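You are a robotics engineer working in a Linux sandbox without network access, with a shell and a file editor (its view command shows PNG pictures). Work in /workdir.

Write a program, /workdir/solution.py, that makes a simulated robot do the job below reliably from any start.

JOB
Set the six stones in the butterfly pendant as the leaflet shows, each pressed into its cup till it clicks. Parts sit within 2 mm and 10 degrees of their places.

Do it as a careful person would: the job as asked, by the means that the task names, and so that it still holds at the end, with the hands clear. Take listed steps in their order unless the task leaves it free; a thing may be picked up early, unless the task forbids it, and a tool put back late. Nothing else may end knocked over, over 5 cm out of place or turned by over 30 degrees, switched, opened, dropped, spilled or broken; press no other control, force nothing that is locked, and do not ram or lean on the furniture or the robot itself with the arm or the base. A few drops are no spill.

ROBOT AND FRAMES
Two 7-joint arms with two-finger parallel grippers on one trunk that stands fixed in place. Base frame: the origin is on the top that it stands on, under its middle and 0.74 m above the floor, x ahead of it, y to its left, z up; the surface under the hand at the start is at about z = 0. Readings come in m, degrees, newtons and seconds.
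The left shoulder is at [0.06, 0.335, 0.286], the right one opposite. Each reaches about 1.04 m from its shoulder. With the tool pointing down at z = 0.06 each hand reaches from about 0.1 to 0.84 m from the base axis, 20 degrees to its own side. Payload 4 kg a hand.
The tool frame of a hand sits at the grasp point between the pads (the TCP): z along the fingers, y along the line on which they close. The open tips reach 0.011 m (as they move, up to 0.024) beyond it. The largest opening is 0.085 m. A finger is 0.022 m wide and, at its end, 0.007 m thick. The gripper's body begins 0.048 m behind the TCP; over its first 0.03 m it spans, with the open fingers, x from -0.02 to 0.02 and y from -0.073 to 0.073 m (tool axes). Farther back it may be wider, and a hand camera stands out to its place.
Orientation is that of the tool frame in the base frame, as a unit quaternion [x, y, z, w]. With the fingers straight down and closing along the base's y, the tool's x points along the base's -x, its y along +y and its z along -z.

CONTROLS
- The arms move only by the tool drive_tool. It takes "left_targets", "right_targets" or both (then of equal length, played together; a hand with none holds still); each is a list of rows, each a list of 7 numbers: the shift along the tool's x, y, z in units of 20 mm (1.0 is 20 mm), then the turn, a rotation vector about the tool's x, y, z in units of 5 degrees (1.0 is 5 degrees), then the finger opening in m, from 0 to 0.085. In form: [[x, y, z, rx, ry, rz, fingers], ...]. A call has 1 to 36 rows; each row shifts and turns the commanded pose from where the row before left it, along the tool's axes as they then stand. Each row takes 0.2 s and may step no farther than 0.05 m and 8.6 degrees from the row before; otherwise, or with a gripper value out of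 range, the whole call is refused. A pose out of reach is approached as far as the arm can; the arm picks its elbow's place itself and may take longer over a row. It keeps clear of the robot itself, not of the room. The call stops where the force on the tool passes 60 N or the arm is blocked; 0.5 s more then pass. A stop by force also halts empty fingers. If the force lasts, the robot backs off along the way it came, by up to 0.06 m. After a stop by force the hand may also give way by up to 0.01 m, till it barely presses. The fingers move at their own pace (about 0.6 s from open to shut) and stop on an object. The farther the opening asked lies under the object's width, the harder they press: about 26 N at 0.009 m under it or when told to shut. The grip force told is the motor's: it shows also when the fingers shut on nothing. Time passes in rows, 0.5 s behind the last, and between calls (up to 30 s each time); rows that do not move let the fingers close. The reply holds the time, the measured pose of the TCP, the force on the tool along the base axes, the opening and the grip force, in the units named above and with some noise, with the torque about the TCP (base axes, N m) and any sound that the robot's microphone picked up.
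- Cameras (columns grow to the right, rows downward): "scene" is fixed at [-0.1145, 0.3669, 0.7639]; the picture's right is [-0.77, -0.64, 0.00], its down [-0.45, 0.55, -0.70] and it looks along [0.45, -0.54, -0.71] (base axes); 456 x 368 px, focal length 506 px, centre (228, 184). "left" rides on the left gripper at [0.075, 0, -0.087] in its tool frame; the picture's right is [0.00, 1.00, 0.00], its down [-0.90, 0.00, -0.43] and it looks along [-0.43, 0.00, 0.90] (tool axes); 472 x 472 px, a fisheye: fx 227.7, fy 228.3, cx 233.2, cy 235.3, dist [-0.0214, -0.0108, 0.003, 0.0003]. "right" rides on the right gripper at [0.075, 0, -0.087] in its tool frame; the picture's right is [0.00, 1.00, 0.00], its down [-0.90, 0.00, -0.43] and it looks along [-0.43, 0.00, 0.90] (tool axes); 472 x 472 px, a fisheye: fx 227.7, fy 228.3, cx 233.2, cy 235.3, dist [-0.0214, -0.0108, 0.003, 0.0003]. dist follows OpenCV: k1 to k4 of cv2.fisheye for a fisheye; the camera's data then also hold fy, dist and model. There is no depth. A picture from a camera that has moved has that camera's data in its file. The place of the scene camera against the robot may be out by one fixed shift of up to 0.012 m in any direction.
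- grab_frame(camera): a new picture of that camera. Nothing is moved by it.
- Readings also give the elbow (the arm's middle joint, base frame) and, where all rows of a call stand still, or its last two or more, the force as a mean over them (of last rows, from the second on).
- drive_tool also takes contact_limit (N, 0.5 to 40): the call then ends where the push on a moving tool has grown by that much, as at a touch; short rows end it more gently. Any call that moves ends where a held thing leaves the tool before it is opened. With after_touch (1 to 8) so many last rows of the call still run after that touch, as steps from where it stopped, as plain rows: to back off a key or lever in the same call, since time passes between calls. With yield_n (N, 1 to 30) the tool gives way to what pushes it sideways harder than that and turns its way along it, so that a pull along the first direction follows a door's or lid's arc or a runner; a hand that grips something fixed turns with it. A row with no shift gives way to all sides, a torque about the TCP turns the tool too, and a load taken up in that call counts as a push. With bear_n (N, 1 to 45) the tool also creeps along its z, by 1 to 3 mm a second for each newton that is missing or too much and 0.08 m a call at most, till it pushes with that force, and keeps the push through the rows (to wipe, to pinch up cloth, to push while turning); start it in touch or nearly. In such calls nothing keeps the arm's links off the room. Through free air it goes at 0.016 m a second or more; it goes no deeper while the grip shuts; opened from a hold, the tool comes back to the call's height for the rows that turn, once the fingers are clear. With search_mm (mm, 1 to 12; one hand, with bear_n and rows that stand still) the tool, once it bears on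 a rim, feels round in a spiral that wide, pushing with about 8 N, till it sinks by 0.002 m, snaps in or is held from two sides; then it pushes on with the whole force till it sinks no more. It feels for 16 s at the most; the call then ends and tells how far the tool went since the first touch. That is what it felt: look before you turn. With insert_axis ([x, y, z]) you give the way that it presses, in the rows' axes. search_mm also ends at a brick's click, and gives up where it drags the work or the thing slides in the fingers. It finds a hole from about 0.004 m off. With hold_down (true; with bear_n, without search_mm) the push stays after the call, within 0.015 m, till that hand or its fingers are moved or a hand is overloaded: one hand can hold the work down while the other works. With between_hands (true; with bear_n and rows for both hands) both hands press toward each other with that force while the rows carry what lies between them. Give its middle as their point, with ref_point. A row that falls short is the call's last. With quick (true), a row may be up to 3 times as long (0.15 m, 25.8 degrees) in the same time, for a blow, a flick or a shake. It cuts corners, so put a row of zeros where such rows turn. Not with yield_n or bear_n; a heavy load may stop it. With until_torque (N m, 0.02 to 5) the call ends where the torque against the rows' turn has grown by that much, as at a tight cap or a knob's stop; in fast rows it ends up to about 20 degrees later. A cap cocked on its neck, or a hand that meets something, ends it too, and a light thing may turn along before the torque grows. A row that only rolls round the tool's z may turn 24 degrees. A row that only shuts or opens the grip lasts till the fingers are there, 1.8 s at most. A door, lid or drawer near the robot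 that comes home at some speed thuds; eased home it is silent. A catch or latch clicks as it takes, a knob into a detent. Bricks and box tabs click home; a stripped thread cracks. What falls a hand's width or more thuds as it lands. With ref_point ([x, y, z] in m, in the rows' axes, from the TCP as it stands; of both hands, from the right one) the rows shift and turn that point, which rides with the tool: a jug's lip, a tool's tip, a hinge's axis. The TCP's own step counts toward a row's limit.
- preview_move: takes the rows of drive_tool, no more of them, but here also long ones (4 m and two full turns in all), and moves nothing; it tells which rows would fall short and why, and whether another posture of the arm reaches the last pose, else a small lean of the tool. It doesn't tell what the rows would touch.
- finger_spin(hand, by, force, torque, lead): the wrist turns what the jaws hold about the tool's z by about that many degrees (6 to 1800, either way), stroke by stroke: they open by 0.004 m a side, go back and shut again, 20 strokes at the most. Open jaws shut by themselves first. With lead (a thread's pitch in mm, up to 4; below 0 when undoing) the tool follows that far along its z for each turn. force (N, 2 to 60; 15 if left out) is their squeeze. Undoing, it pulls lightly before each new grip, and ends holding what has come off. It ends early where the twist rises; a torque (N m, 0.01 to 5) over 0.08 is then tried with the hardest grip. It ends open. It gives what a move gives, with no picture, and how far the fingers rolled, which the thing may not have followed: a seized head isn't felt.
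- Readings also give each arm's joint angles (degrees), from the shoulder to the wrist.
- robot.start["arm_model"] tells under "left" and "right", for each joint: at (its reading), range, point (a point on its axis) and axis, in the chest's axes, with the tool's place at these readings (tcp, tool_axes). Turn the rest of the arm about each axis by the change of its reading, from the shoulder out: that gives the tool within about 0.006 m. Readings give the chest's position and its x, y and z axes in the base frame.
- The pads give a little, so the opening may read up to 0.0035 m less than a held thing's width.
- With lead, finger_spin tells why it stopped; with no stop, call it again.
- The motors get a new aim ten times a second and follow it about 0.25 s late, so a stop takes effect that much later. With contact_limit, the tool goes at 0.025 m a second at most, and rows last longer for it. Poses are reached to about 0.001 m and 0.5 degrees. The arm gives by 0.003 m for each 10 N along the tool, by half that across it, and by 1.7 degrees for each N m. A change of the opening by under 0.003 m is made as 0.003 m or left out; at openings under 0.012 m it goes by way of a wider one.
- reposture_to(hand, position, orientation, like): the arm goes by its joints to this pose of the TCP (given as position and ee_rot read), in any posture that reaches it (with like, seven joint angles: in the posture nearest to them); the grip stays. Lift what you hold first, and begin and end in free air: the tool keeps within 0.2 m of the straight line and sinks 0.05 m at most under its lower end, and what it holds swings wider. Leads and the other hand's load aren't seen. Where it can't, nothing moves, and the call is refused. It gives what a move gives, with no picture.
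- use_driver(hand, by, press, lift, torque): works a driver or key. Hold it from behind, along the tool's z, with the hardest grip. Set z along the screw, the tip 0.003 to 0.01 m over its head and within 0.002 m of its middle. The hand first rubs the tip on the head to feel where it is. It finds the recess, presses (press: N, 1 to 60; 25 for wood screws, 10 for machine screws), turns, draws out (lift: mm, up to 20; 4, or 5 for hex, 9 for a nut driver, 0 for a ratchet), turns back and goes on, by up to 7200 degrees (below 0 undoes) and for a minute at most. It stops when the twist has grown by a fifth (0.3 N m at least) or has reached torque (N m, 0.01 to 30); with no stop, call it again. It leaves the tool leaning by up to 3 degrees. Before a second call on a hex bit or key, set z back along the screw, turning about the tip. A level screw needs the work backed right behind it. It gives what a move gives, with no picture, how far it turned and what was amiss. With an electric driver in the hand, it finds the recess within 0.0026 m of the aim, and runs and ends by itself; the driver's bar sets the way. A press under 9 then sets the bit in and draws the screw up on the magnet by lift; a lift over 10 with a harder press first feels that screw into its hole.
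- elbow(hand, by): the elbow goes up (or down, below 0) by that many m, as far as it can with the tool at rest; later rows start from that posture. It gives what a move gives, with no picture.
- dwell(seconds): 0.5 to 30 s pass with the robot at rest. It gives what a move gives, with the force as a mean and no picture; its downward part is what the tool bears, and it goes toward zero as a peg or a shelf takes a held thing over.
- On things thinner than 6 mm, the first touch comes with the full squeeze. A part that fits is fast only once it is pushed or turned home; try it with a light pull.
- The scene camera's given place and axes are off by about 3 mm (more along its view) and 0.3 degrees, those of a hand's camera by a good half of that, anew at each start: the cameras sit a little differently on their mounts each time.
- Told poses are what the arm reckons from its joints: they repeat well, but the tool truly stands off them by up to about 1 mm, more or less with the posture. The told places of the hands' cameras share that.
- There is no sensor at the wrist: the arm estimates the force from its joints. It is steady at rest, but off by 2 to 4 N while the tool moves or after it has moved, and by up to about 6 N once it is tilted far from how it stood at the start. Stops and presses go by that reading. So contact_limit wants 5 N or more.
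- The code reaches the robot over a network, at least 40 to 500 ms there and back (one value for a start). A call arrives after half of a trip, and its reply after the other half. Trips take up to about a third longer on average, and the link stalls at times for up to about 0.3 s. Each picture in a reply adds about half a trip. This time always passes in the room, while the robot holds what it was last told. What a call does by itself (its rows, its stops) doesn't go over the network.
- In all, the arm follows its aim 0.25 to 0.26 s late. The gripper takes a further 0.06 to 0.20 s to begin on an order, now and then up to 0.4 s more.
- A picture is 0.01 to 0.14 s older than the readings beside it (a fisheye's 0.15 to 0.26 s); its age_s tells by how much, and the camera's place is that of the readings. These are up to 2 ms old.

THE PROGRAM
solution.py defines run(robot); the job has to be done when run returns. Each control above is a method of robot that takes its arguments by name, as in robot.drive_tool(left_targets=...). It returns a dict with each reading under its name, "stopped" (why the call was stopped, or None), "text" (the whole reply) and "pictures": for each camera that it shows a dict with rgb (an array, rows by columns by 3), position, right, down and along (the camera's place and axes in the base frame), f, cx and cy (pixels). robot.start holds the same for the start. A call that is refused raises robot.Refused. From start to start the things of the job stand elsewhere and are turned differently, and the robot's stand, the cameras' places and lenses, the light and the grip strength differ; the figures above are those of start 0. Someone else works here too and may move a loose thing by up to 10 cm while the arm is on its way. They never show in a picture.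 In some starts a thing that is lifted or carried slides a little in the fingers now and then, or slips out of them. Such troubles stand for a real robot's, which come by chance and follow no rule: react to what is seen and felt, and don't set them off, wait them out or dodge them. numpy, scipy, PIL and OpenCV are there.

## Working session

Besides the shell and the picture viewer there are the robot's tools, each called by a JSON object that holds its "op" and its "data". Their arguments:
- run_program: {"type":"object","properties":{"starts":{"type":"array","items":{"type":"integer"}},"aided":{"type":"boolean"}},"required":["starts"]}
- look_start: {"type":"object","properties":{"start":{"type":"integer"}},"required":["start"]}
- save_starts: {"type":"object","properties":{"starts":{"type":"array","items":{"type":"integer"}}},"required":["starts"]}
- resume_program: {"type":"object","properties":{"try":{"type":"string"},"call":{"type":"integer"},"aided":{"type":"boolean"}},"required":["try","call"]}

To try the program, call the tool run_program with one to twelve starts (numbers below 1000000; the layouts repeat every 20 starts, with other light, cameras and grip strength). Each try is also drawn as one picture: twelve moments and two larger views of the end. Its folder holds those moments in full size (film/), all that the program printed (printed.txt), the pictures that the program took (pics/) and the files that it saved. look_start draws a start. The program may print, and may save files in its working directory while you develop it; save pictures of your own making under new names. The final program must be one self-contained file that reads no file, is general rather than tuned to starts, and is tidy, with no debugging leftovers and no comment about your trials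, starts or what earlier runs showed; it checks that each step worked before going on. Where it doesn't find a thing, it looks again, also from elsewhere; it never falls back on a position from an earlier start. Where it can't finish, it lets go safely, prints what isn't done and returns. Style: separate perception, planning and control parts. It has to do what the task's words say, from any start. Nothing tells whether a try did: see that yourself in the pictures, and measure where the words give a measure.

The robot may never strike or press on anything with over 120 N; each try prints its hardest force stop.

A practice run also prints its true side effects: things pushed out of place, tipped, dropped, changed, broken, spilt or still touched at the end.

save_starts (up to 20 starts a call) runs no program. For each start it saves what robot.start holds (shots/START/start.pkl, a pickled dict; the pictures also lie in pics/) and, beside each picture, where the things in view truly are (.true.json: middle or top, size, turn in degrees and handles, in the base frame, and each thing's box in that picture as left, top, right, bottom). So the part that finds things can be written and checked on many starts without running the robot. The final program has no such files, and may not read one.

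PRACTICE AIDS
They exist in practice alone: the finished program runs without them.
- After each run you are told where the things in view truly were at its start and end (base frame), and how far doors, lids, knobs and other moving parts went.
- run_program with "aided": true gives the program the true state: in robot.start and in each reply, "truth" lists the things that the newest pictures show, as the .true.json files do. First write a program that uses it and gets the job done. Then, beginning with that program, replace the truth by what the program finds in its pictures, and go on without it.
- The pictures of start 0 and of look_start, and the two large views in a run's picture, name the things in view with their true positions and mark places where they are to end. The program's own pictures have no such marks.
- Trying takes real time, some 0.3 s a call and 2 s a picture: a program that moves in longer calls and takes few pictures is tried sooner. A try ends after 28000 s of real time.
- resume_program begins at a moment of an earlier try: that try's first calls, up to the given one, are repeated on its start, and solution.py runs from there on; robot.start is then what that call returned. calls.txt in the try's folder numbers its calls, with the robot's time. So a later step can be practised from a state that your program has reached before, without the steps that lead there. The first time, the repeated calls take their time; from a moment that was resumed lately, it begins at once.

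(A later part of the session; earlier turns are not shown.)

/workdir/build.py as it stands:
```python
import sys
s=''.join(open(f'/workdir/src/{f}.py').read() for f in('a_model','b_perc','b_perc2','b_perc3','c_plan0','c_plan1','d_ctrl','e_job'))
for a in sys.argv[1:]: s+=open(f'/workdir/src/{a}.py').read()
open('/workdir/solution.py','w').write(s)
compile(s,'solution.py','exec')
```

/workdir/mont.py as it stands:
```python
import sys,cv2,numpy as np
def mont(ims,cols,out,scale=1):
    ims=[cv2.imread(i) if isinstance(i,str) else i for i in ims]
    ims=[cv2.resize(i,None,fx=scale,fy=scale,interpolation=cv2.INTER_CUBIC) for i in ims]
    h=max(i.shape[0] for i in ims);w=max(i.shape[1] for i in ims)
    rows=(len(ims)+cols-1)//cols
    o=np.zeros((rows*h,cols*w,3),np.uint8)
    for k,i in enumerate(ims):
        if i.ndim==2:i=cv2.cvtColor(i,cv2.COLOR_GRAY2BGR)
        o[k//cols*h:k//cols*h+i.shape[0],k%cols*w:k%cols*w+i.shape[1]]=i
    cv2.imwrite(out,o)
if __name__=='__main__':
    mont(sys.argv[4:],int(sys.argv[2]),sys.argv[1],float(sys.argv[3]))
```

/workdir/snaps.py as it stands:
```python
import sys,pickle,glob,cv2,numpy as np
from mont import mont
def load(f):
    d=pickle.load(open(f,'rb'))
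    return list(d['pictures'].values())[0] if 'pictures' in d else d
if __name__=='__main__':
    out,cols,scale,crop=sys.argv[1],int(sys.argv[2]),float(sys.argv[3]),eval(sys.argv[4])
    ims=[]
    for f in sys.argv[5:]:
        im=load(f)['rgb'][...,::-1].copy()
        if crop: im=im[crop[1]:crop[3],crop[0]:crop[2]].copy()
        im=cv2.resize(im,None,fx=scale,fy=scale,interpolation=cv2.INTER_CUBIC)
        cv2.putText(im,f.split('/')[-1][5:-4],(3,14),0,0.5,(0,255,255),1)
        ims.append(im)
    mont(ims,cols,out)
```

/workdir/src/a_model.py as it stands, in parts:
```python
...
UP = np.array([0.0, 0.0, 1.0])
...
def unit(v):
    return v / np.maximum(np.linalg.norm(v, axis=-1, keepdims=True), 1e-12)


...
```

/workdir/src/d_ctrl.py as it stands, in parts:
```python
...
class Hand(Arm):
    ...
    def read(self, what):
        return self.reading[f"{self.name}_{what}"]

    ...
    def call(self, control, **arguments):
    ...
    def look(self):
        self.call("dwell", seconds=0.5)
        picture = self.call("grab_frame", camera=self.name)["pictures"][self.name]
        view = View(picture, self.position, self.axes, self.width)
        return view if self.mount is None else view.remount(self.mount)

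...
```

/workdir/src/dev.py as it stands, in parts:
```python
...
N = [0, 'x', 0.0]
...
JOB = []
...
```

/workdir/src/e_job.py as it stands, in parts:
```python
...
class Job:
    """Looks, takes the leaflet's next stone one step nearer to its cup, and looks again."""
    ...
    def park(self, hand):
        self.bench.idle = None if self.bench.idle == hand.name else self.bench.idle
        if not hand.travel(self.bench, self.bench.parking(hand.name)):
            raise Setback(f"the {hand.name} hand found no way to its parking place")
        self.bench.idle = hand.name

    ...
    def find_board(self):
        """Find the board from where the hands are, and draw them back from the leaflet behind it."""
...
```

{"op": "run_program", "data": {"starts": [13,18,6,17], "aided": true}}

```text
start 13: the program ran to its end; ended at 310 s after 222 calls; force stops 0; side effects: pressed on project rack with the arm or base; picture: runs/012_start13/film.png
truly, at the start (base frame, m): purple oval stone middle [0.343, 0.175, 0.006], turned -83.0 degrees; cream pearl stone middle [0.141, 0.175, 0.017], turned 151.0 degrees; teal wing stone middle [0.308, -0.038, 0.017], turned 136.0 degrees; teal wing stone middle [0.296, 0.1, 0.017], turned -10.0 degrees; pink wing stone middle [0.163, 0.106, 0.017], turned -38.0 degrees; pink wing stone middle [0.149, -0.088, 0.017], turned 153.0 degrees; pendant leaflet middle [0.492, 0.083, 0.133], turned -99.0 degrees; butterfly pendant middle [0.236, 0.085, 0.03], turned -90.0 degrees; blue project board middle [0.23, 0.085, 0.016], turned -90.0 degrees; blue thread cone middle [0.607, 0.405, 0.038], turned 90.0 degrees; orange thread cone middle [0.59, 0.463, 0.038], turned 90.0 degrees; green thread cone middle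 [0.605, 0.52, 0.038], turned 90.0 degrees; beeswax cake middle [0.485, 0.61, 0.007], turned 90.0 degrees; brass wire reel middle [0.595, -0.295, 0.015], turned 90.0 degrees; ribbon reel middle [0.58, 0.605, 0.011], turned 90.0 degrees; silver wire reel middle [0.58, -0.38, 0.015], turned 90.0 degrees
truly, at the end (base frame, m): purple oval stone middle [0.257, -0.07, 0.017], turned -159.0 degrees; cream pearl stone middle [0.141, 0.175, 0.017], turned 151.0 degrees; teal wing stone middle [0.308, -0.038, 0.017], turned 136.0 degrees; teal wing stone middle [0.296, 0.1, 0.017], turned -10.0 degrees; pink wing stone middle [0.163, 0.106, 0.017], turned -38.0 degrees; pink wing stone middle [0.149, -0.088, 0.017], turned 153.0 degrees; beeswax cake middle [0.485, 0.61, 0.007], turned 90.0 degrees; steel bench block middle [0.48, -0.46, 0.01], turned 98.0 degrees; orange thread cone middle [0.59, 0.463, 0.038], turned 90.0 degrees; silver wire reel middle [0.58, -0.38, 0.015], turned 90.0 degrees; green thread cone middle [0.605, 0.52, 0.038], turned 90.0 degrees; ribbon reel middle [0.58, 0.605, 0.011], turned 90.0 degrees; brass wire reel middle [0.595, -0.295, 0.015], turned 90.0 degrees; copper wire reel middle [0.59, -0.465, 0.015], turned 90.0 degrees; blue thread cone middle [0.607, 0.405, 0.038], turned 90.0 degrees
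: the right hand didn't arrive (stopped in row 3 (right hand): the arm was blocked; the commanded pose is now the measured one).
Looking again: the right hand didn't arrive (stopped in row 3 (right hand): the arm was blocked; the commanded pose is now the measured one).
Looking again: the right hand didn't arrive (stopped in row 3 (right hand): the arm was blocked; the commanded pose is now the measured one).
Looking again: the right hand didn't arrive (stopped in row 3 (right hand): the arm was blocked; the commanded pose is now the measured one).
Looking again: the right hand didn't arrive (stopped in row 3 (right hand): the arm was blocked; the commanded pose is now the measured one).
Looking again: the right hand didn't arrive (stopped in row 3 (right hand): the arm was blocked; the commanded pose is now the measured one).
Looking again: the right hand didn't arrive (stopped in row 3 (right hand): the arm was blocked; the commanded pose is now the measured one).
Looking again: the right hand didn't arrive (stopped in row 3 (right hand): the arm was blocked (upper arm on something outside); the commanded pose is now the measured one).
Looking again: the right hand didn't arrive (stopped in row 3 (right hand): the arm was blocked; the commanded pose is now the measured one).
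Looking again: the right hand didn't arrive (stopped in row 3 (right hand): the arm was blocked; the commanded pose is now the measured one).
Looking again: the right hand didn't arrive (stopped in row 3 (right hand): the arm was blocked; the commanded pose is now the measured one).
Looking again: the right hand didn't arrive (stopped in row 3 (right hand): the arm was blocked; the commanded pose is now the measured one).
Looking again: the right hand didn't arrive (stopped in row 3 (right hand): the arm was blocked; the commanded pose is now the measured one).
Looking again: the right hand didn't arrive (stopped in row 3 (right hand): the arm was blocked; the commanded pose is now the measured one).
Looking again: the right hand didn't arrive (stopped in row 3 (right hand): the arm was blocked; the commanded pose is now the measured one).
Looking again: the right hand didn't arrive (stopped in row 3 (right hand): the arm was blocked; the commanded pose is now the measured one).
Looking again: the right hand didn't arrive (stopped in row 3 (right hand): the arm was blocked; the commanded pose is now the measured one).
Not set: purple, pearl, pink, pink, teal, teal.

end t=310 cpu=31

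start 18: the program ran to its end; ended at 886 s after 671 calls; force stops 0; side effects: none; picture: runs/012_start18/film.png
truly, at the start (base frame, m): purple oval stone middle [0.375, 0.173, 0.017], turned -41.0 degrees; cream pearl stone middle [0.153, -0.075, 0.006], turned 99.0 degrees; teal wing stone middle [0.375, -0.187, 0.017], turned 18.0 degrees; teal wing stone middle [0.291, -0.099, 0.017], turned 0.0 degrees; pink wing stone middle [0.183, 0.152, 0.017], turned -24.0 degrees; pink wing stone middle [0.193, -0.224, 0.017], turned -53.0 degrees; pendant leaflet middle [0.544, -0.071, 0.133], turned -83.0 degrees; orange thread cone middle [0.64, 0.363, 0.038], turned 90.0 degrees; blue thread cone middle [0.657, 0.305, 0.038], turned 90.0 degrees; green thread cone middle [0.655, 0.42, 0.038], turned 90.0 degrees; beeswax cake middle [0.535, 0.51, 0.007], turned 90.0 degrees; butterfly pendant middle [0.286, -0.015, 0.03], turned -90.0 degrees; ribbon reel middle [0.63, 0.505, 0.011], turned 90.0 degrees; blue project board middle [0.28, -0.015, 0.016], turned -90.0 degrees; brass wire reel middle [0.645, -0.395, 0.015], turned 90.0 degrees
truly, at the end (base frame, m): purple oval stone middle [0.276, -0.013, 0.036], turned -90.0 degrees; teal wing stone middle [0.296, 0.013, 0.036], turned 13.0 degrees; teal wing stone middle [0.295, -0.041, 0.036], turned 4.0 degrees; pink wing stone middle [0.265, 0.008, 0.036], turned 35.0 degrees; pink wing stone middle [0.264, -0.035, 0.036], turned -54.0 degrees; beeswax cake middle [0.535, 0.51, 0.007], turned 90.0 degrees; steel bench block middle [0.53, -0.56, 0.01], turned 98.0 degrees; silver wire reel middle [0.63, -0.48, 0.015], turned 90.0 degrees; ribbon reel middle [0.63, 0.505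, 0.011], turned 90.0 degrees; brass wire reel middle [0.645, -0.395, 0.015], turned 90.0 degrees; copper wire reel middle [0.64, -0.565, 0.015], turned 90.0 degrees; blue thread cone middle [0.657, 0.305, 0.038], turned 90.0 degrees
take pearl r at [153.0, -74.8, 6.0] tilt 90 yaw/pitch [189.0, 0.0] put 72 along -5.0 skew 0 cost 14.3
Looking again: the right hand didn't arrive (stopped in row 8 (right hand): the held thing left the tool; the commanded pose is now the measured one).
take pearl r at [205.3, -135.1, 17.0] tilt 90 yaw/pitch [194.2, 0.0] put 72 along -7.5 skew 0 cost 15.0
Looking again: the right hand didn't arrive (stopped in row 2 (right hand): the arm was blocked (upper arm on something outside); the commanded pose is now the measured one).
Looking again: the right hand didn't arrive (stopped in row 2 (right hand): the arm was blocked (upper arm on something outside); the commanded pose is now the measured one).
Looking again: the right hand didn't arrive (stopped in row 2 (right hand): the arm was blocked (upper arm on something outside); the commanded pose is now the measured one).
Looking again: the right hand didn't arrive (stopped in row 2 (right hand): the arm was blocked (upper arm on something outside); the commanded pose is now the measured one).
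Looking again: the right hand didn't arrive (stopped in row 2 (right hand): the arm was blocked (upper arm on something outside); the commanded pose is now the measured one).
Looking again: the right hand didn't arrive (stopped in row 2 (right hand): the arm was blocked (upper arm on something outside); the commanded pose is now the measured one).
Looking again: the right hand didn't arrive (stopped in row 2 (right hand): the arm was blocked (upper arm on something outside); the commanded pose is now the measured one).
Looking again: the right hand didn't arrive (stopped in row 3 (right hand): the held thing left the tool; the commanded pose is now the measured one).
== change_hands t=455
== change_hands t=599
== press_home t=690
== press_home t=767
== press_home t=843
All six stones are set.
pur0.2 15N pea0.4 17N pin0.6 16N pin-0.2 19N! 20N tea0.1 20N! 21N tea-0.0 20N! 21N
end t=886 cpu=67

start 6: the program ran to its end; ended at 1116 s after 668 calls; force stops 0; side effects: none; picture: runs/012_start6/film.png
truly, at the start (base frame, m): purple oval stone middle [0.412, 0.099, 0.017], turned -150.0 degrees; cream pearl stone middle [0.203, -0.213, 0.006], turned -90.0 degrees; teal wing stone middle [0.416, -0.116, 0.017], turned -123.0 degrees; teal wing stone middle [0.403, 0.181, 0.006], turned 59.0 degrees; pink wing stone middle [0.256, -0.127, 0.017], turned -54.0 degrees; pink wing stone middle [0.279, -0.236, 0.017], turned -66.0 degrees; pendant leaflet middle [0.581, -0.138, 0.133], turned -87.0 degrees; butterfly pendant middle [0.336, -0.065, 0.03], turned -90.0 degrees; blue project board middle [0.33, -0.065, 0.016], turned -90.0 degrees; brass wire reel middle [0.695, -0.445, 0.015], turned 90.0 degrees; blue thread cone middle [0.707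, 0.255, 0.038], turned 90.0 degrees; orange thread cone middle [0.69, 0.313, 0.038], turned 90.0 degrees; silver wire reel middle [0.68, -0.53, 0.015], turned 90.0 degrees; teal project board middle [0.58, 0.14, 0.692], turned -90.0 degrees; green thread cone middle [0.705, 0.37, 0.038], turned 90.0 degrees; steel bench block middle [0.58, -0.61, 0.01], turned 98.0 degrees
truly, at the end (base frame, m): purple oval stone middle [0.326, -0.066, 0.036], turned -90.0 degrees; cream pearl stone middle [0.351, -0.066, 0.036], turned 27.0 degrees; teal wing stone middle [0.345, -0.093, 0.036], turned -148.0 degrees; teal wing stone middle [0.345, -0.039, 0.036], turned -92.0 degrees; pink wing stone middle [0.314, -0.045, 0.036], turned -93.0 degrees; pink wing stone middle [0.314, -0.088, 0.036], turned -45.0 degrees; beeswax cake middle [0.585, 0.46, 0.007], turned 90.0 degrees; steel bench block middle [0.58, -0.61, 0.01], turned 98.0 degrees; silver wire reel middle [0.68, -0.53, 0.015], turned 90.0 degrees; orange thread cone middle [0.69, 0.313, 0.038], turned 90.0 degrees; ribbon reel middle [0.68, 0.455, 0.011], turned 90.0 degrees; green thread cone middle [0.705, 0.37, 0.038], turned 90.0 degrees; brass wire reel middle [0.695, -0.445, 0.015], turned 90.0 degrees; blue thread cone middle [0.707, 0.255, 0.038], turned 90.0 degrees
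Looking again: the fingers came up without the purple stone.
take purple r at [408.2, 97.2, 17.0] tilt 90 yaw/pitch [27.1, 0.0] put 72 along -5.0 skew 0 cost 17.2
take pearl r at [203.0, -213.0, 6.0] tilt 90 yaw/pitch [183.6, -40.0] put 24 along 5.0 skew 0 cost 17.1
== change_hands t=605
== press_home t=826
take teal l at [403.0, 181.4, 5.5] tilt 180 yaw/pitch [110.0, -16.0] put 72 along -0.0 skew 0 cost 19.6
take teal l at [329.3, 105.9, 23.0] tilt 90 yaw/pitch [269.2, 32.0] put -36 along 0.0 skew 0 cost 10.1
All six stones are set.
pur0.9 16N pea0.2 15N pin-0.1 15N pin0.2 16N tea0.3 21N! 24N tea0.1 19N
end t=1116 cpu=84

start 17: the program ran to its end; ended at 1114 s after 582 calls; force stops 0; side effects: none; picture: runs/012_start17/film.png
truly, at the start (base frame, m): purple oval stone middle [0.307, 0.246, 0.017], turned -94.0 degrees; cream pearl stone middle [0.169, -0.08, 0.006], turned -128.0 degrees; teal wing stone middle [0.406, 0.147, 0.006], turned 141.0 degrees; teal wing stone middle [0.379, 0.083, 0.017], turned 171.0 degrees; pink wing stone middle [0.199, 0.041, 0.017], turned 129.0 degrees; pink wing stone middle [0.277, -0.162, 0.017], turned 32.0 degrees; butterfly pendant middle [0.286, 0.035, 0.03], turned -90.0 degrees; pendant leaflet middle [0.541, 0.1, 0.133], turned -86.0 degrees; blue project board middle [0.28, 0.035, 0.016], turned -90.0 degrees
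truly, at the end (base frame, m): purple oval stone middle [0.276, 0.035, 0.036], turned -91.0 degrees; cream pearl stone middle [0.301, 0.035, 0.036], turned -139.0 degrees; teal wing stone middle [0.295, 0.062, 0.036], turned -123.0 degrees; teal wing stone middle [0.295, 0.008, 0.036], turned 147.0 degrees; pink wing stone middle [0.264, 0.057, 0.036], turned 130.0 degrees; pink wing stone middle [0.264, 0.014, 0.036], turned 108.0 degrees; beeswax cake middle [0.535, 0.56, 0.007], turned 90.0 degrees; steel bench block middle [0.53, -0.51, 0.01], turned 98.0 degrees; silver wire reel middle [0.63, -0.43, 0.015], turned 90.0 degrees; orange thread cone middle [0.64, 0.413, 0.038], turned 90.0 degrees; green thread cone middle [0.655, 0.47, 0.038], turned 90.0 degrees; ribbon reel middle [0.63, 0.555, 0.011], turned 90.0 degrees; brass wire reel middle [0.645, -0.345, 0.015], turned 90.0 degrees; blue thread cone middle [0.657, 0.355, 0.038], turned 90.0 degrees; pendant leaflet middle [0.541, 0.1, 0.133], turned -86.0 degrees
take purple r at [307.4, 246.5, 17.8] tilt 14 yaw/pitch [267.2, 0.0] put -12 along 0.0 skew 1 cost 11.9
take pearl r at [170.1, -80.0, 5.5] tilt 0 yaw/pitch [0.0, 8.0] put 8 along -5.0 skew 0 cost 9.6
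Looking again: the pink stone isn't where it was.
take teal r at [406.5, 146.3, 5.5] tilt 180 yaw/pitch [340.0, -16.0] put 72 along 0.0 skew 0 cost 20.0
take teal r at [336.9, 202.2, 23.0] tilt 90 yaw/pitch [105.9, 16.0] put -40 along 0.0 skew 0 cost 10.5
All six stones are set.
pur-0.0 13N pea0.4 18N pin0.3 18N pin0.4 14N tea0.3 15N tea0.1 16N
end t=1114 cpu=84
```

```bash
cd /workdir; grep -n -m1 -B30 -A8 'blocked' runs/012_start13/log.txt | grep -v 'truth' | cut -c1-250
```

```text
75-== examine t=155
76-  t161 repos r p[202.7, 118.6, 85.8] w84.7 g0 F[2.2, -2.3, 0.1] j[73, 37, 1, 99, -1, 44, -131] ez0.62
77-  t163 drive r p[305.0, 183.6, 49.2] w84.7 g0 F[0.1, -1.8, 1.8] j[40, 49, -20, 93, -16, 31, -98] ez0.56
78-  snap 17 examinepurple
79-  t166 drive r p[305.0, 184.0, 64.3] w84.7 g0 F[-1.3, -0.6, 0.8] j[66, 49, 2, 78, -2, 54, -123] ez0.56
80-  t181 repos r p[305.0, 182.8, 63.9] w84.7 g0 F[0.8, -2.0, 0.2] j[64, 49, 0, 78, 0, 53, 146] ez0.56
81-  t182 drive r p[351.0, 192.7, 48.9] w84.7 g0 F[2.0, -3.6, 1.7] j[80, 46, 17, 98, 10, 18, 131] ez0.58
82-  snap 18 examinepurple
83-  t186 drive r p[350.6, 192.4, 63.7] w84.7 g0 F[-0.4, 0.5, 0.2] j[61, 52, 0, 70, 0, 58, 149] ez0.54
84-  t201 repos r p[350.7, 192.8, 63.6] w84.7 g0 F[-0.5, -2.2, 1.1] j[62, 52, 2, 70, -2, 57, -149] ez0.54
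85-  t203 drive r p[281.3, 163.4, 49.3] w84.7 g0 F[3.6, -2.4, 1.2] j[49, 42, -14, 110, -29, 8, -119] ez0.60
86-  snap 19 examinepurple
87-spotted [('purple', [343.3, 117.6, 6.0], 90)] [('purple', [0.346, 0.124, 0.008], 0.43, 'purple', 0.53)]
89-== approach t=204
90-  t212 drive r p[281.5, 163.4, 49.0] w34.3 g0 F[3.4, -2.4, 0.8] j[49, 42, -14, 110, -29, 8, -119] ez0.60
91-  t214 drive r p[282.2, 163.0, 79.1] w34.3 g0 F[1.0, 0.2, 0.7] j[74, 45, 15, 85, -13, 52, -146] ez0.58
92-  t218 repos r p[281.7, 163.4, 78.7] w34.3 g0 F[0.7, -0.1, 0.2] j[65, 45, -1, 84, 1, 51, -71] ez0.58
93-  t220 drive r p[346.1, 117.3, 67.0] w34.3 g0 F[1.0, -0.1, 1.7] j[64, 43, 4, 91, 6, 43, -70] ez0.59
94-== take t=220
95-take purple r at [343.3, 117.6, 6.0] tilt 90 yaw/pitch [175.6, 8.0] put 72 along -5.0 skew 0 cost 18.6
96-  snap 20 takepurple
97-hover refit purple all 138 [-0.1, -0.1, -0.0] single 139 [-0.4, -0.2, -0.1]
98-  t223 drive r p[345.4, 117.6, 27.2] w34.3 g0 F[-0.8, -0.4, 2.3] j[64, 47, 4, 92, 7, 38, -71] ez0.57
99-  t224 drive r p[345.4, 117.5, 26.9] w11.6 g36 F[1.2, 1.7, 1.6] j[64, 47, 4, 93, 7, 38, -71] ez0.57
100-  t225 drive r p[345.5, 117.1, 67.6] w11.6 g36 F[0.2, -1.1, 0.3] j[64, 43, 4, 91, 6, 43, -70] ez0.59
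101-== put_down t=225
102-  t226 drive r p[345.6, 117.6, 83.2] w11.6 g36 F[-1.4, 0.0, -0.5] j[57, 43, -1, 86, 1, 51, -62] ez0.59
103-  t232 repos r p[345.5, 117.6, 82.1] w11.6 g36 F[0.1, 1.5, 2.6] j[57, 43, -1, 86, 1, 50, 47] ez0.59
104:  t234 drive r p[297.4, 88.8, 87.5] w11.6 g36 F[0.4, -1.3, 1.5] j[35, 36, -21, 111, -12, 24, 68] ez0.63 the right upper arm leant on something, up to 208 N hardest press of base, trunk or arm so far: 188 N stops so far: 1 stopped in row 4 (right 
105-SETBACK put_down the right hand didn't arrive (stopped in row 4 (right hand): the arm was blocked (upper arm on something outside); the commanded pose is now the measured one)
106-== put_down t=234
107-  t236 drive r p[302.1, -72.0, 69.2] w11.6 g36 F[0.8, -2.2, 1.0] j[44, 29, -4, 122, 3, 29, 58] ez0.65 the right upper arm leant on something, up to 71 N hardest press of base, trunk or arm so far: 188 N stops so far: 1
108-  t237 repos r p[300.2, -69.2, 70.4] w11.6 g36 F[2.2, -0.3, 2.5] j[45, 29, -3, 122, 3, 29, 56] ez0.66 hardest press of base, trunk or arm so far: 188 N stops so far: 1
109-  t238 drive r p[282.2, -60.3, 70.6] w11.6 g36 F[2.7, -2.6, 3.1] j[17, 30, -25, 131, -13, 15, 80] ez0.65 the right upper arm leant on something, up to 35 N hardest press of base, trunk or arm so far: 188 N stops so far: 2 stopped in row 3 (right 
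110-SETBACK put_down the right hand didn't arrive (stopped in row 3 (right hand): the arm was blocked; the commanded pose is now the measured one)
111-== put_down t=238
112-  t240 drive r p[282.5, -60.5, 70.3] w11.6 g36 F[1.2, 0.0, 0.4] j[50, 28, 0, 124, -1, 28, 56] ez0.66 hardest press of base, trunk or arm so far: 188 N stops so far: 2
```

View /workdir/runs/012_start13/film.png

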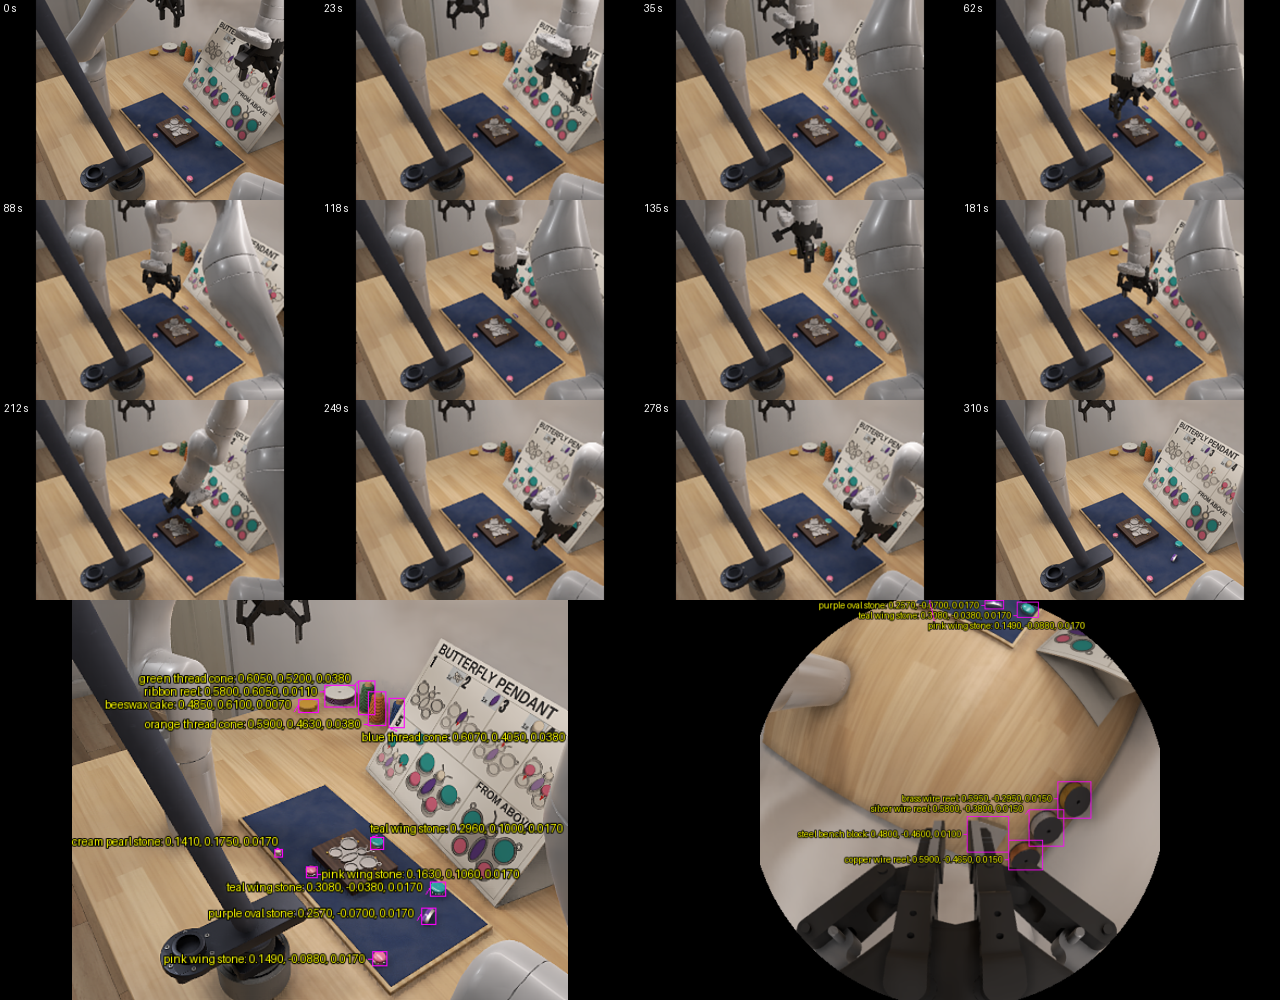

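```bash
cd /workdir && sed -n 104p runs/012_start13/log.txt; grep -n 'leant\|blocked' runs/012_start18/log.txt | grep -v SETBACK| head -3 | cut -c1-420; grep -n -m1 -B8 'blocked' runs/012_start18/log.txt | cut -c1-200; python3 - <<'EOF'
import pickle,glob,numpy as np
s=pickle.load(open('shots/13/start.pkl','rb'))
for j in s['arm_model']['right']['joints'] if 'joints' in s['arm_model']['right'] else s['arm_model']['right'].items(): print(j)
print({k:v for k,v in s['arm_model']['right'].items() if k!='joints'})
names={}
for f in glob.glob('runs/01[12]*/snap*')[::3]:
    d=pickle.load(open(f,'rb'))
    B=[t for t in d.get('truth') or [] if t['name']=='blue project board']
    if not B: continue
    for t in d['truth']:
        if 'stone' not in t['name']: names[t['name']]=(np.round(np.array(t['centre'])-np.array(B[0]['centre'])*[1,1,0],3).tolist(),t['size'],t['yaw'])
for k,v in names.items(): print(k,v)
EOF
cat src/x1.py
```

```text
  t234 drive r p[297.4, 88.8, 87.5] w11.6 g36 F[0.4, -1.3, 1.5] j[35, 36, -21, 111, -12, 24, 68] ez0.63 the right upper arm leant on something, up to 208 N hardest press of base, trunk or arm so far: 188 N stops so far: 1 stopped in row 4 (right hand): the arm was blocked (upper arm on something outside); the commanded pose is now the measured one
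157:  t254 drive r p[279.4, -202.5, 151.7] w12.0 g24 F[0.4, 0.4, 2.7] j[-52, 47, -23, 139, -49, 51, 172] ez0.58 the right upper arm leant on something, up to 90 N hardest press of base, trunk or arm so far: 61 N stops so far: 1 stopped in row 2 (right hand): the arm was blocked (upper arm on something outside); the commanded pose is now the measured one
165:  t264 drive r p[280.0, -202.3, 150.9] w12.0 g25 F[0.3, 0.2, 1.8] j[-50, 46, -19, 140, -51, 53, 175] ez0.58 the right upper arm leant on something, up to 86 N hardest press of base, trunk or arm so far: 61 N stops so far: 2 stopped in row 2 (right hand): the arm was blocked (upper arm on something outside); the commanded pose is now the measured one
174:  t275 drive r p[279.8, -201.8, 151.5] w12.0 g25 F[1.5, 0.7, 2.7] j[-50, 46, -19, 140, -51, 53, 175] ez0.58 the right upper arm leant on something, up to 86 N hardest press of base, trunk or arm so far: 61 N stops so far: 3 stopped in row 2 (right hand): the arm was blocked (upper arm on something outside); the commanded pose is now the measured one
149-  t241 drive r p[212.4, -134.0, 37.9] w18.5 g0 F[2.1, -0.3, 1.2] j[51, 28, 0, 143, 1, 9, -39] ez0.66
150-  t242 drive r p[212.4, -134.1, 38.0] w12.0 g25 F[1.9, -0.3, 1.4] j[51, 28, 0, 143, 1, 9, -39] ez0.66
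151-  t243 drive r p[212.5, -133.5, 79.3] w12.0 g25 F[0.5, 0.0, 0.0] j[51, 19, -1, 140, 1, 20, -38] ez0.68
152-== put_down t=243
153-  t245 drive r p[280.5, -203.0, 151.4] w12.0 g25 F[-0.2, 0.5, 1.0] j[35, 7, 6, 133, -1, 40, -14] ez0.70
154-  t250 repos r p[280.1, -202.5, 151.0] w12.0 g25 F[0.6, 0.1, 0.3] j[26, 8, -5, 133, 1, 39, 58] ez0.70
155-  t252 drive r p[280.8, -202.5, 151.3] w12.0 g24 F[0.6, -0.3, 0.4] j[-21, 13, -13, 142, -47, 41, 138] ez0.70
156-  t253 drive r p[280.6, -202.7, 151.4] w12.0 g26 F[0.6, -0.6, 2.1] j[-51, 45, -22, 140, -51, 50, 171] ez0.59
157:  t254 drive r p[279.4, -202.5, 151.7] w12.0 g24 F[0.4, 0.4, 2.7] j[-52, 47, -23, 139, -49, 51, 172] ez0.58 the right upper arm leant on something, up to 90 N hardest press of base, trunk or arm s
('at', [29.56, 17.42, -13.14, 99.31, 4.26, 63.76, 135.99])
('range', [[-175.0, 175.0], [-126.0, 126.0], [-175.0, 175.0], [2.0, 145.0], [-175.0, 175.0], [-117.0, 117.0], [-175.0, 175.0]])
('point', [[0.06, -0.33, -0.1283], [0.0627, -0.3347, 0.0], [0.1206, -0.3092, 0.2008], [0.1711, -0.2734, 0.4019], [0.3012, -0.1387, 0.3102], [0.3694, -0.0725, 0.2634], [0.3691, -0.0722, 0.096]])
('axis', [[0.0, 0.0, 1.0], [-0.4934, 0.8698, 0.0], [-0.2604, -0.1477, -0.9541], [-0.6691, 0.7401, 0.068], [-0.6448, -0.6236, 0.442], [-0.6947, 0.7193, 0.0014], [0.0009, -0.001, 1.0]])
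('slides', [False, False, False, False, False, False, False])
('tcp', [0.369, -0.072, -0.0461])
('tool_axes', [[-1.0, 0.0001, 0.0009], [0.0001, 1.0, 0.001], [-0.0009, 0.001, -1.0]])
{'at': [29.56, 17.42, -13.14, 99.31, 4.26, 63.76, 135.99], 'range': [[-175.0, 175.0], [-126.0, 126.0], [-175.0, 175.0], [2.0, 145.0], [-175.0, 175.0], [-117.0, 117.0], [-175.0, 175.0]], 'point': [[0.06, -0.33, -0.1283], [0.0627, -0.3347, 0.0], [0.1206, -0.3092, 0.2008], [0.1711, -0.2734, 0.4019], [0.3012, -0.1387, 0.3102], [0.3694, -0.0725, 0.2634], [0.3691, -0.0722, 0.096]], 'axis': [[0.0, 0.0, 1.0], [-0.4934, 0.8698, 0.0], [-0.2604, -0.1477, -0.9541], [-0.6691, 0.7401, 0.068], [-0.6448, -0.6236, 0.442], [-0.6947, 0.7193, 0.0014], [0.0009, -0.001, 1.0]], 'slides': [False, False, False, False, False, False, False], 'tcp': [0.369, -0.072, -0.0461], 'tool_axes': [[-1.0, 0.0001, 0.0009], [0.0001, 1.0, 0.001], [-0.0009, 0.001, -1.0]]}
butterfly pendant ([0.007, 0.0, 0.03], [0.084, 0.07, 0.006], -90.0)
blue project board ([0.0, 0.0, 0.016], [0.44, 0.2, 0.031], -90.0)
pendant leaflet ([0.264, -0.056, 0.133], [0.42, 0.193, 0.265], -83.0)
beeswax cake ([0.255, 0.525, 0.007], [0.048, 0.048, 0.014], 90.0)
orange thread cone ([0.36, 0.378, 0.038], [0.044, 0.044, 0.076], 90.0)
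green thread cone ([0.375, 0.435, 0.038], [0.044, 0.044, 0.076], 90.0)
ribbon reel ([0.35, 0.52, 0.011], [0.08, 0.08, 0.022], 90.0)
steel bench block ([0.25, -0.545, 0.01], [0.063, 0.063, 0.019], 98.0)
silver wire reel ([0.35, -0.465, 0.015], [0.068, 0.068, 0.03], 90.0)
copper wire reel ([0.36, -0.55, 0.015], [0.068, 0.068, 0.03], 90.0)
brass wire reel ([0.365, -0.38, 0.015], [0.068, 0.068, 0.03], 90.0)
blue thread cone ([0.377, 0.32, 0.038], [0.044, 0.044, 0.076], 90.0)
teal project board ([0.25, 0.205, 0.692], [0.7, 0.29, 0.023], -90.0)

def joints_down(hand, pose):
    span = wrist_of(pose) - shoulder(hand); span[1] += 0.005 * SIDE[hand]
    L = np.linalg.norm(span)
    j4 = 180 - np.degrees(np.arccos((UPPER_ARM**2 + FOREARM**2 - L**2) / (2*UPPER_ARM*FOREARM)))
    j2 = np.degrees(np.arccos(span[2]/L) - np.arccos((UPPER_ARM**2 + L**2 - FOREARM**2) / (2*UPPER_ARM*L)))
    return [float(v) for v in (-SIDE[hand]*heading(span), j2, 0, j4, 0, 180-j2-j4, 180 - roll_from_stop(hand, pose))]
def run(robot):
    j = Job(robot); JOB.append(j); j.find_board(); j.park(j.hands['left'])
    h = j.hand; B = j.bench.block.origin
    def rp(h, pose):
        pose = unwound(h.name, np.array(pose, float)); like = joints_down(h.name, pose); t0 = h.reading['t']
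        r = h.call('reposture_to', hand=h.name, position=pose[:3].tolist(), orientation=Rotation.from_matrix(pose_axes(pose)).as_quat().tolist(), like=like)
        print('like', np.round(like).tolist(), 'got', h.read('joint angles'), 'err', r1(h.position - pose[:3]), round(np.degrees(Rotation.from_matrix(h.axes.T @ pose_axes(pose)).magnitude()), 2), 'dt', round(r['t'] - t0, 1), [l for l in r['text'].split('\n') if not l.startswith(('t:', 'left_', 'right_', 'chest'))])
        h.aim, h.aim_axes = pose, pose_axes(pose)
    print(h.read('joint angles')); h.raise_elbow(); print(h.read('joint angles'))
    rp(h, h.aim)
    rp(j.hands['left'], j.hands['left'].aim)
    h.follow(h.line_to([B[0], B[1], 0.1, h.aim[3], 0])); print(h.read('joint angles'))
    for yaw in (0, -150, -270, 10, 0):
        rp(h, [*h.aim[:3], yaw, 0])
    h.follow(h.line_to(shifted(h.aim, [0, 0, -0.02]))); print(h.read('joint angles'), r1(h.position - h.aim[:3]))
    rp(h, [B[0], B[1] - 0.1, 0.1, -100, 0])
    rp(h, [B[0], B[1] + 0.2, 0.1, -200, 0])
    h.follow(h.line_to([B[0], B[1] - 0.1, 0.1, h.aim[3], 0])); print(h.read('joint angles'))
    for i in range(3):
        h.call('dwell', seconds=1); h.play(np.tile(h.aim, (10, 1))); print(h.read('joint angles'))
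```

```bash
cd /workdir && cat > src/x2.py <<'EOF'

def run(robot):
    j = Job(robot); JOB.append(j); j.find_board(); j.park(j.hands['left']); j.bench.idle=None; j.park(j.hands['right'])
    for name, s in (('right', 1), ('left', -1)):
        h = j.hands[name]
        for p, z in (((0.14, -0.25*s, 0.62), (0.707, 0.707*s, 0)), ((0.14, -0.25*s, 0.75), (0.707, 0.707*s, 0)), ((0.14, -0.25*s, 0.55), (1, 0, 0))):
            z = unit(np.array(z, float)); x = -UP; y = np.cross(z, x)
            if p[2] > 0.7: x, y = -x, -y
            try:
                r = h.call('reposture_to', hand=name, position=list(p), orientation=Rotation.from_matrix(np.column_stack([x, y, z])).as_quat().tolist())
                print(h.read('joint angles'), h.read('elbow'), r['stopped']); N[1]='rack'; h.look()
            except Setback as e: print(e)
EOF
python3 build.py dev x2
```

```text
(no output)
```

{"op": "run_program", "data": {"starts": [13], "aided": true}}

```text
start 13: the program ran to its end; ended at 62 s after 34 calls; force stops 0; side effects: none; picture: runs/013_start13/film.png
truly, at the start (base frame, m): purple oval stone middle [0.343, 0.175, 0.006], turned -83.0 degrees; cream pearl stone middle [0.141, 0.175, 0.017], turned 151.0 degrees; teal wing stone middle [0.308, -0.038, 0.017], turned 136.0 degrees; teal wing stone middle [0.296, 0.1, 0.017], turned -10.0 degrees; pink wing stone middle [0.163, 0.106, 0.017], turned -38.0 degrees; pink wing stone middle [0.149, -0.088, 0.017], turned 153.0 degrees; pendant leaflet middle [0.492, 0.083, 0.133], turned -99.0 degrees; butterfly pendant middle [0.236, 0.085, 0.03], turned -90.0 degrees; blue project board middle [0.23, 0.085, 0.016], turned -90.0 degrees; blue thread cone middle [0.607, 0.405, 0.038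], turned 90.0 degrees; orange thread cone middle [0.59, 0.463, 0.038], turned 90.0 degrees; green thread cone middle [0.605, 0.52, 0.038], turned 90.0 degrees; beeswax cake middle [0.485, 0.61, 0.007], turned 90.0 degrees; brass wire reel middle [0.595, -0.295, 0.015], turned 90.0 degrees; ribbon reel middle [0.58, 0.605, 0.011], turned 90.0 degrees; silver wire reel middle [0.58, -0.38, 0.015], turned 90.0 degrees
truly, at the end (base frame, m): purple oval stone middle [0.343, 0.175, 0.006], turned -83.0 degrees; cream pearl stone middle [0.141, 0.175, 0.017], turned 151.0 degrees; teal wing stone middle [0.308, -0.038, 0.017], turned 136.0 degrees; teal wing stone middle [0.296, 0.1, 0.017], turned -10.0 degrees; pink wing stone middle [0.163, 0.106, 0.017], turned -38.0 degrees; pink wing stone middle [0.149, -0.088, 0.017], turned 153.0 degrees; teal project board middle [0.48, 0.29, 0.692], turned -90.0 degrees; loom leaflet middle [0.484, -0.3, 0.813], turned -90.0 degrees; warp roller middle [0.395, -0.009, 0.702], turned -90.0 degrees; spring comb middle [0.395, 0.505, 0.71], turned -90.0 degrees
[19.9, 11.4, 59.0, 115.7, -8.7, 73.9, 136.2] [0.1462, -0.3079, 0.6972] stopped (right hand): the arm was blocked (forearm on something outside); the commanded pose is now the measured one
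reposture_to was refused: it found no way there; nothing moved
[44.7, -31.1, -40.0, 120.8, 41.2, 95.4, 91.9] [-0.0919, -0.4902, 0.644] stopped (right hand): the arm was blocked (upper arm on something outside); the commanded pose is now the measured one
[2.2, 29.4, 37.4, 115.2, 27.3, 80.1, 148.9] [0.2701, 0.3291, 0.6509] stopped (left hand): the arm was blocked (forearm on something outside); the commanded pose is now the measured one
[-16.4, -42.0, 12.0, 109.8, -31.2, 55.6, 76.1] [-0.211, 0.2562, 0.599] stopped (left hand): the arm was blocked (hand on something outside); the commanded pose is now the measured one
[51.4, -41.4, -61.9, 122.3, 52.5, 99.9, 82.0] [-0.109, 0.556, 0.598] None
```

```bash
cd /workdir && ls runs/013_start13/ && python3 snaps.py v/a.png 3 1 None runs/013_start13/*_rack_* && grep repos runs/013_start13/log.txt | cut -c1-300; python3 - <<'EOF'
import pickle,glob
seen={}
for f in glob.glob('runs/013_start13/*_rack_*'):
    for t in pickle.load(open(f,'rb'))['truth']: seen[t['name']]=t
for k,t in seen.items():
    if 'stone' not in k and 'reel' not in k and 'cone' not in k: print(t)
EOF
```

```text
calls.txt
film
film.png
log.txt
pics
printed.txt
snap_002_x_left.pkl
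snap_003_x_right.pkl
snap_004_rack_right.pkl
snap_005_rack_right.pkl
snap_006_rack_left.pkl
snap_007_rack_left.pkl
snap_008_rack_left.pkl
solution.py
  t23 repos l p[307.3, 368.7, 270.2] w85.3 g0 F[-1.1, -2.7, -0.6] j[-11, -5, -1, 119, 0, 66, 130] ez0.70
  t30 repos r p[307.6, -72.3, 239.6] w85.3 g0 F[0.7, -1.9, -1.0] j[44, 11, -2, 107, 0, 62, 74] ez0.70
  t36 repos r p[275.0, -445.8, 235.2] w85.3 g0 F[2.0, 0.6, 1.9] j[20, 11, 59, 116, -9, 74, 136] ez0.70 the right forearm leant on something, up to 20 N stops so far: 1 stopped (right hand): the arm was blocked (forearm on something outside); the commanded pose is now the measured one
  t42 repos r p[218.8, -279.1, 463.7] w85.3 g0 F[-0.4, 1.8, -2.1] j[45, -31, -40, 121, 41, 95, 92] ez0.64 the right upper arm leant on something, up to 56 N hardest press of base, trunk or arm so far: 51 N stops so far: 2 stopped (right hand): the arm was blocked (upper arm on something outside); th
  t47 repos l p[161.9, 570.9, 254.9] w85.3 g0 F[0.7, 0.2, -1.6] j[2, 29, 37, 115, 27, 80, 149] ez0.65 the left forearm leant on something, up to 102 N hardest press of base, trunk or arm so far: 101 N stops so far: 3 stopped (left hand): the arm was blocked (forearm on something outside); the comman
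  t54 repos l p[333.1, 358.4, 595.6] w85.3 g0 F[-2.5, 5.6, -1.5] j[-16, -42, 12, 110, -31, 56, 76] ez0.60 the left forearm leant on something, up to 52 N hardest press of base, trunk or arm so far: 101 N stops so far: 4 stopped (left hand): the arm was blocked (hand on something outside); the comman
  t60 repos l p[139.9, 250.0, 550.1] w85.3 g0 F[-2.2, 0.0, 1.4] j[51, -41, -62, 122, 52, 100, 82] ez0.60 the right upper arm leant on something, up to 6 N hardest press of base, trunk or arm so far: 101 N stops so far: 4
{'name': 'thumb nut', 'centre': [0.395, 0.39, 0.699], 'size': [0.027, 0.027, 0.015], 'yaw': -90.0, 'tilt': 0, 'foot_top_z': [0.691, 0.706]}
{'name': 'teal project board', 'centre': [0.48, 0.29, 0.692], 'size': [0.7, 0.29, 0.023], 'yaw': -90.0, 'tilt': 0, 'foot_top_z': [0.68, 0.703]}
{'name': 'spring comb', 'centre': [0.395, 0.505, 0.71], 'size': [0.008, 0.068, 0.037], 'yaw': -90.0, 'tilt': 0, 'foot_top_z': [0.691, 0.728]}
{'name': 'loom base', 'centre': [0.51, 0.29, 0.712], 'size': [0.32, 0.11, 0.042], 'yaw': -90.0, 'tilt': 0, 'foot_top_z': [0.691, 0.733]}
{'name': 'warp roller', 'centre': [0.395, -0.009, 0.702], 'size': [0.022, 0.081, 0.022], 'yaw': -90.0, 'tilt': 4, 'foot_top_z': [0.69, 0.714]}
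{'name': 'end frame', 'centre': [0.543, 0.515, 0.729], 'size': [0.12, 0.054, 0.075], 'yaw': 0.0, 'tilt': 0, 'foot_top_z': [0.691, 0.766]}
{'name': 'beeswax cake', 'centre': [0.485, 0.61, 0.007], 'size': [0.048, 0.048, 0.014], 'yaw': 90.0, 'tilt': 0, 'foot_top_z': [0.0, 0.014]}
{'name': 'steel bench block', 'centre': [0.48, -0.46, 0.01], 'size': [0.063, 0.063, 0.019], 'yaw': 98.0, 'tilt': 0, 'foot_top_z': [0.0, 0.019]}
{'name': 'loom leaflet', 'centre': [0.484, -0.3, 0.813], 'size': [0.42, 0.193, 0.265], 'yaw': -90.0, 'tilt': 0, 'foot_top_z': [0.68, 0.945]}
```

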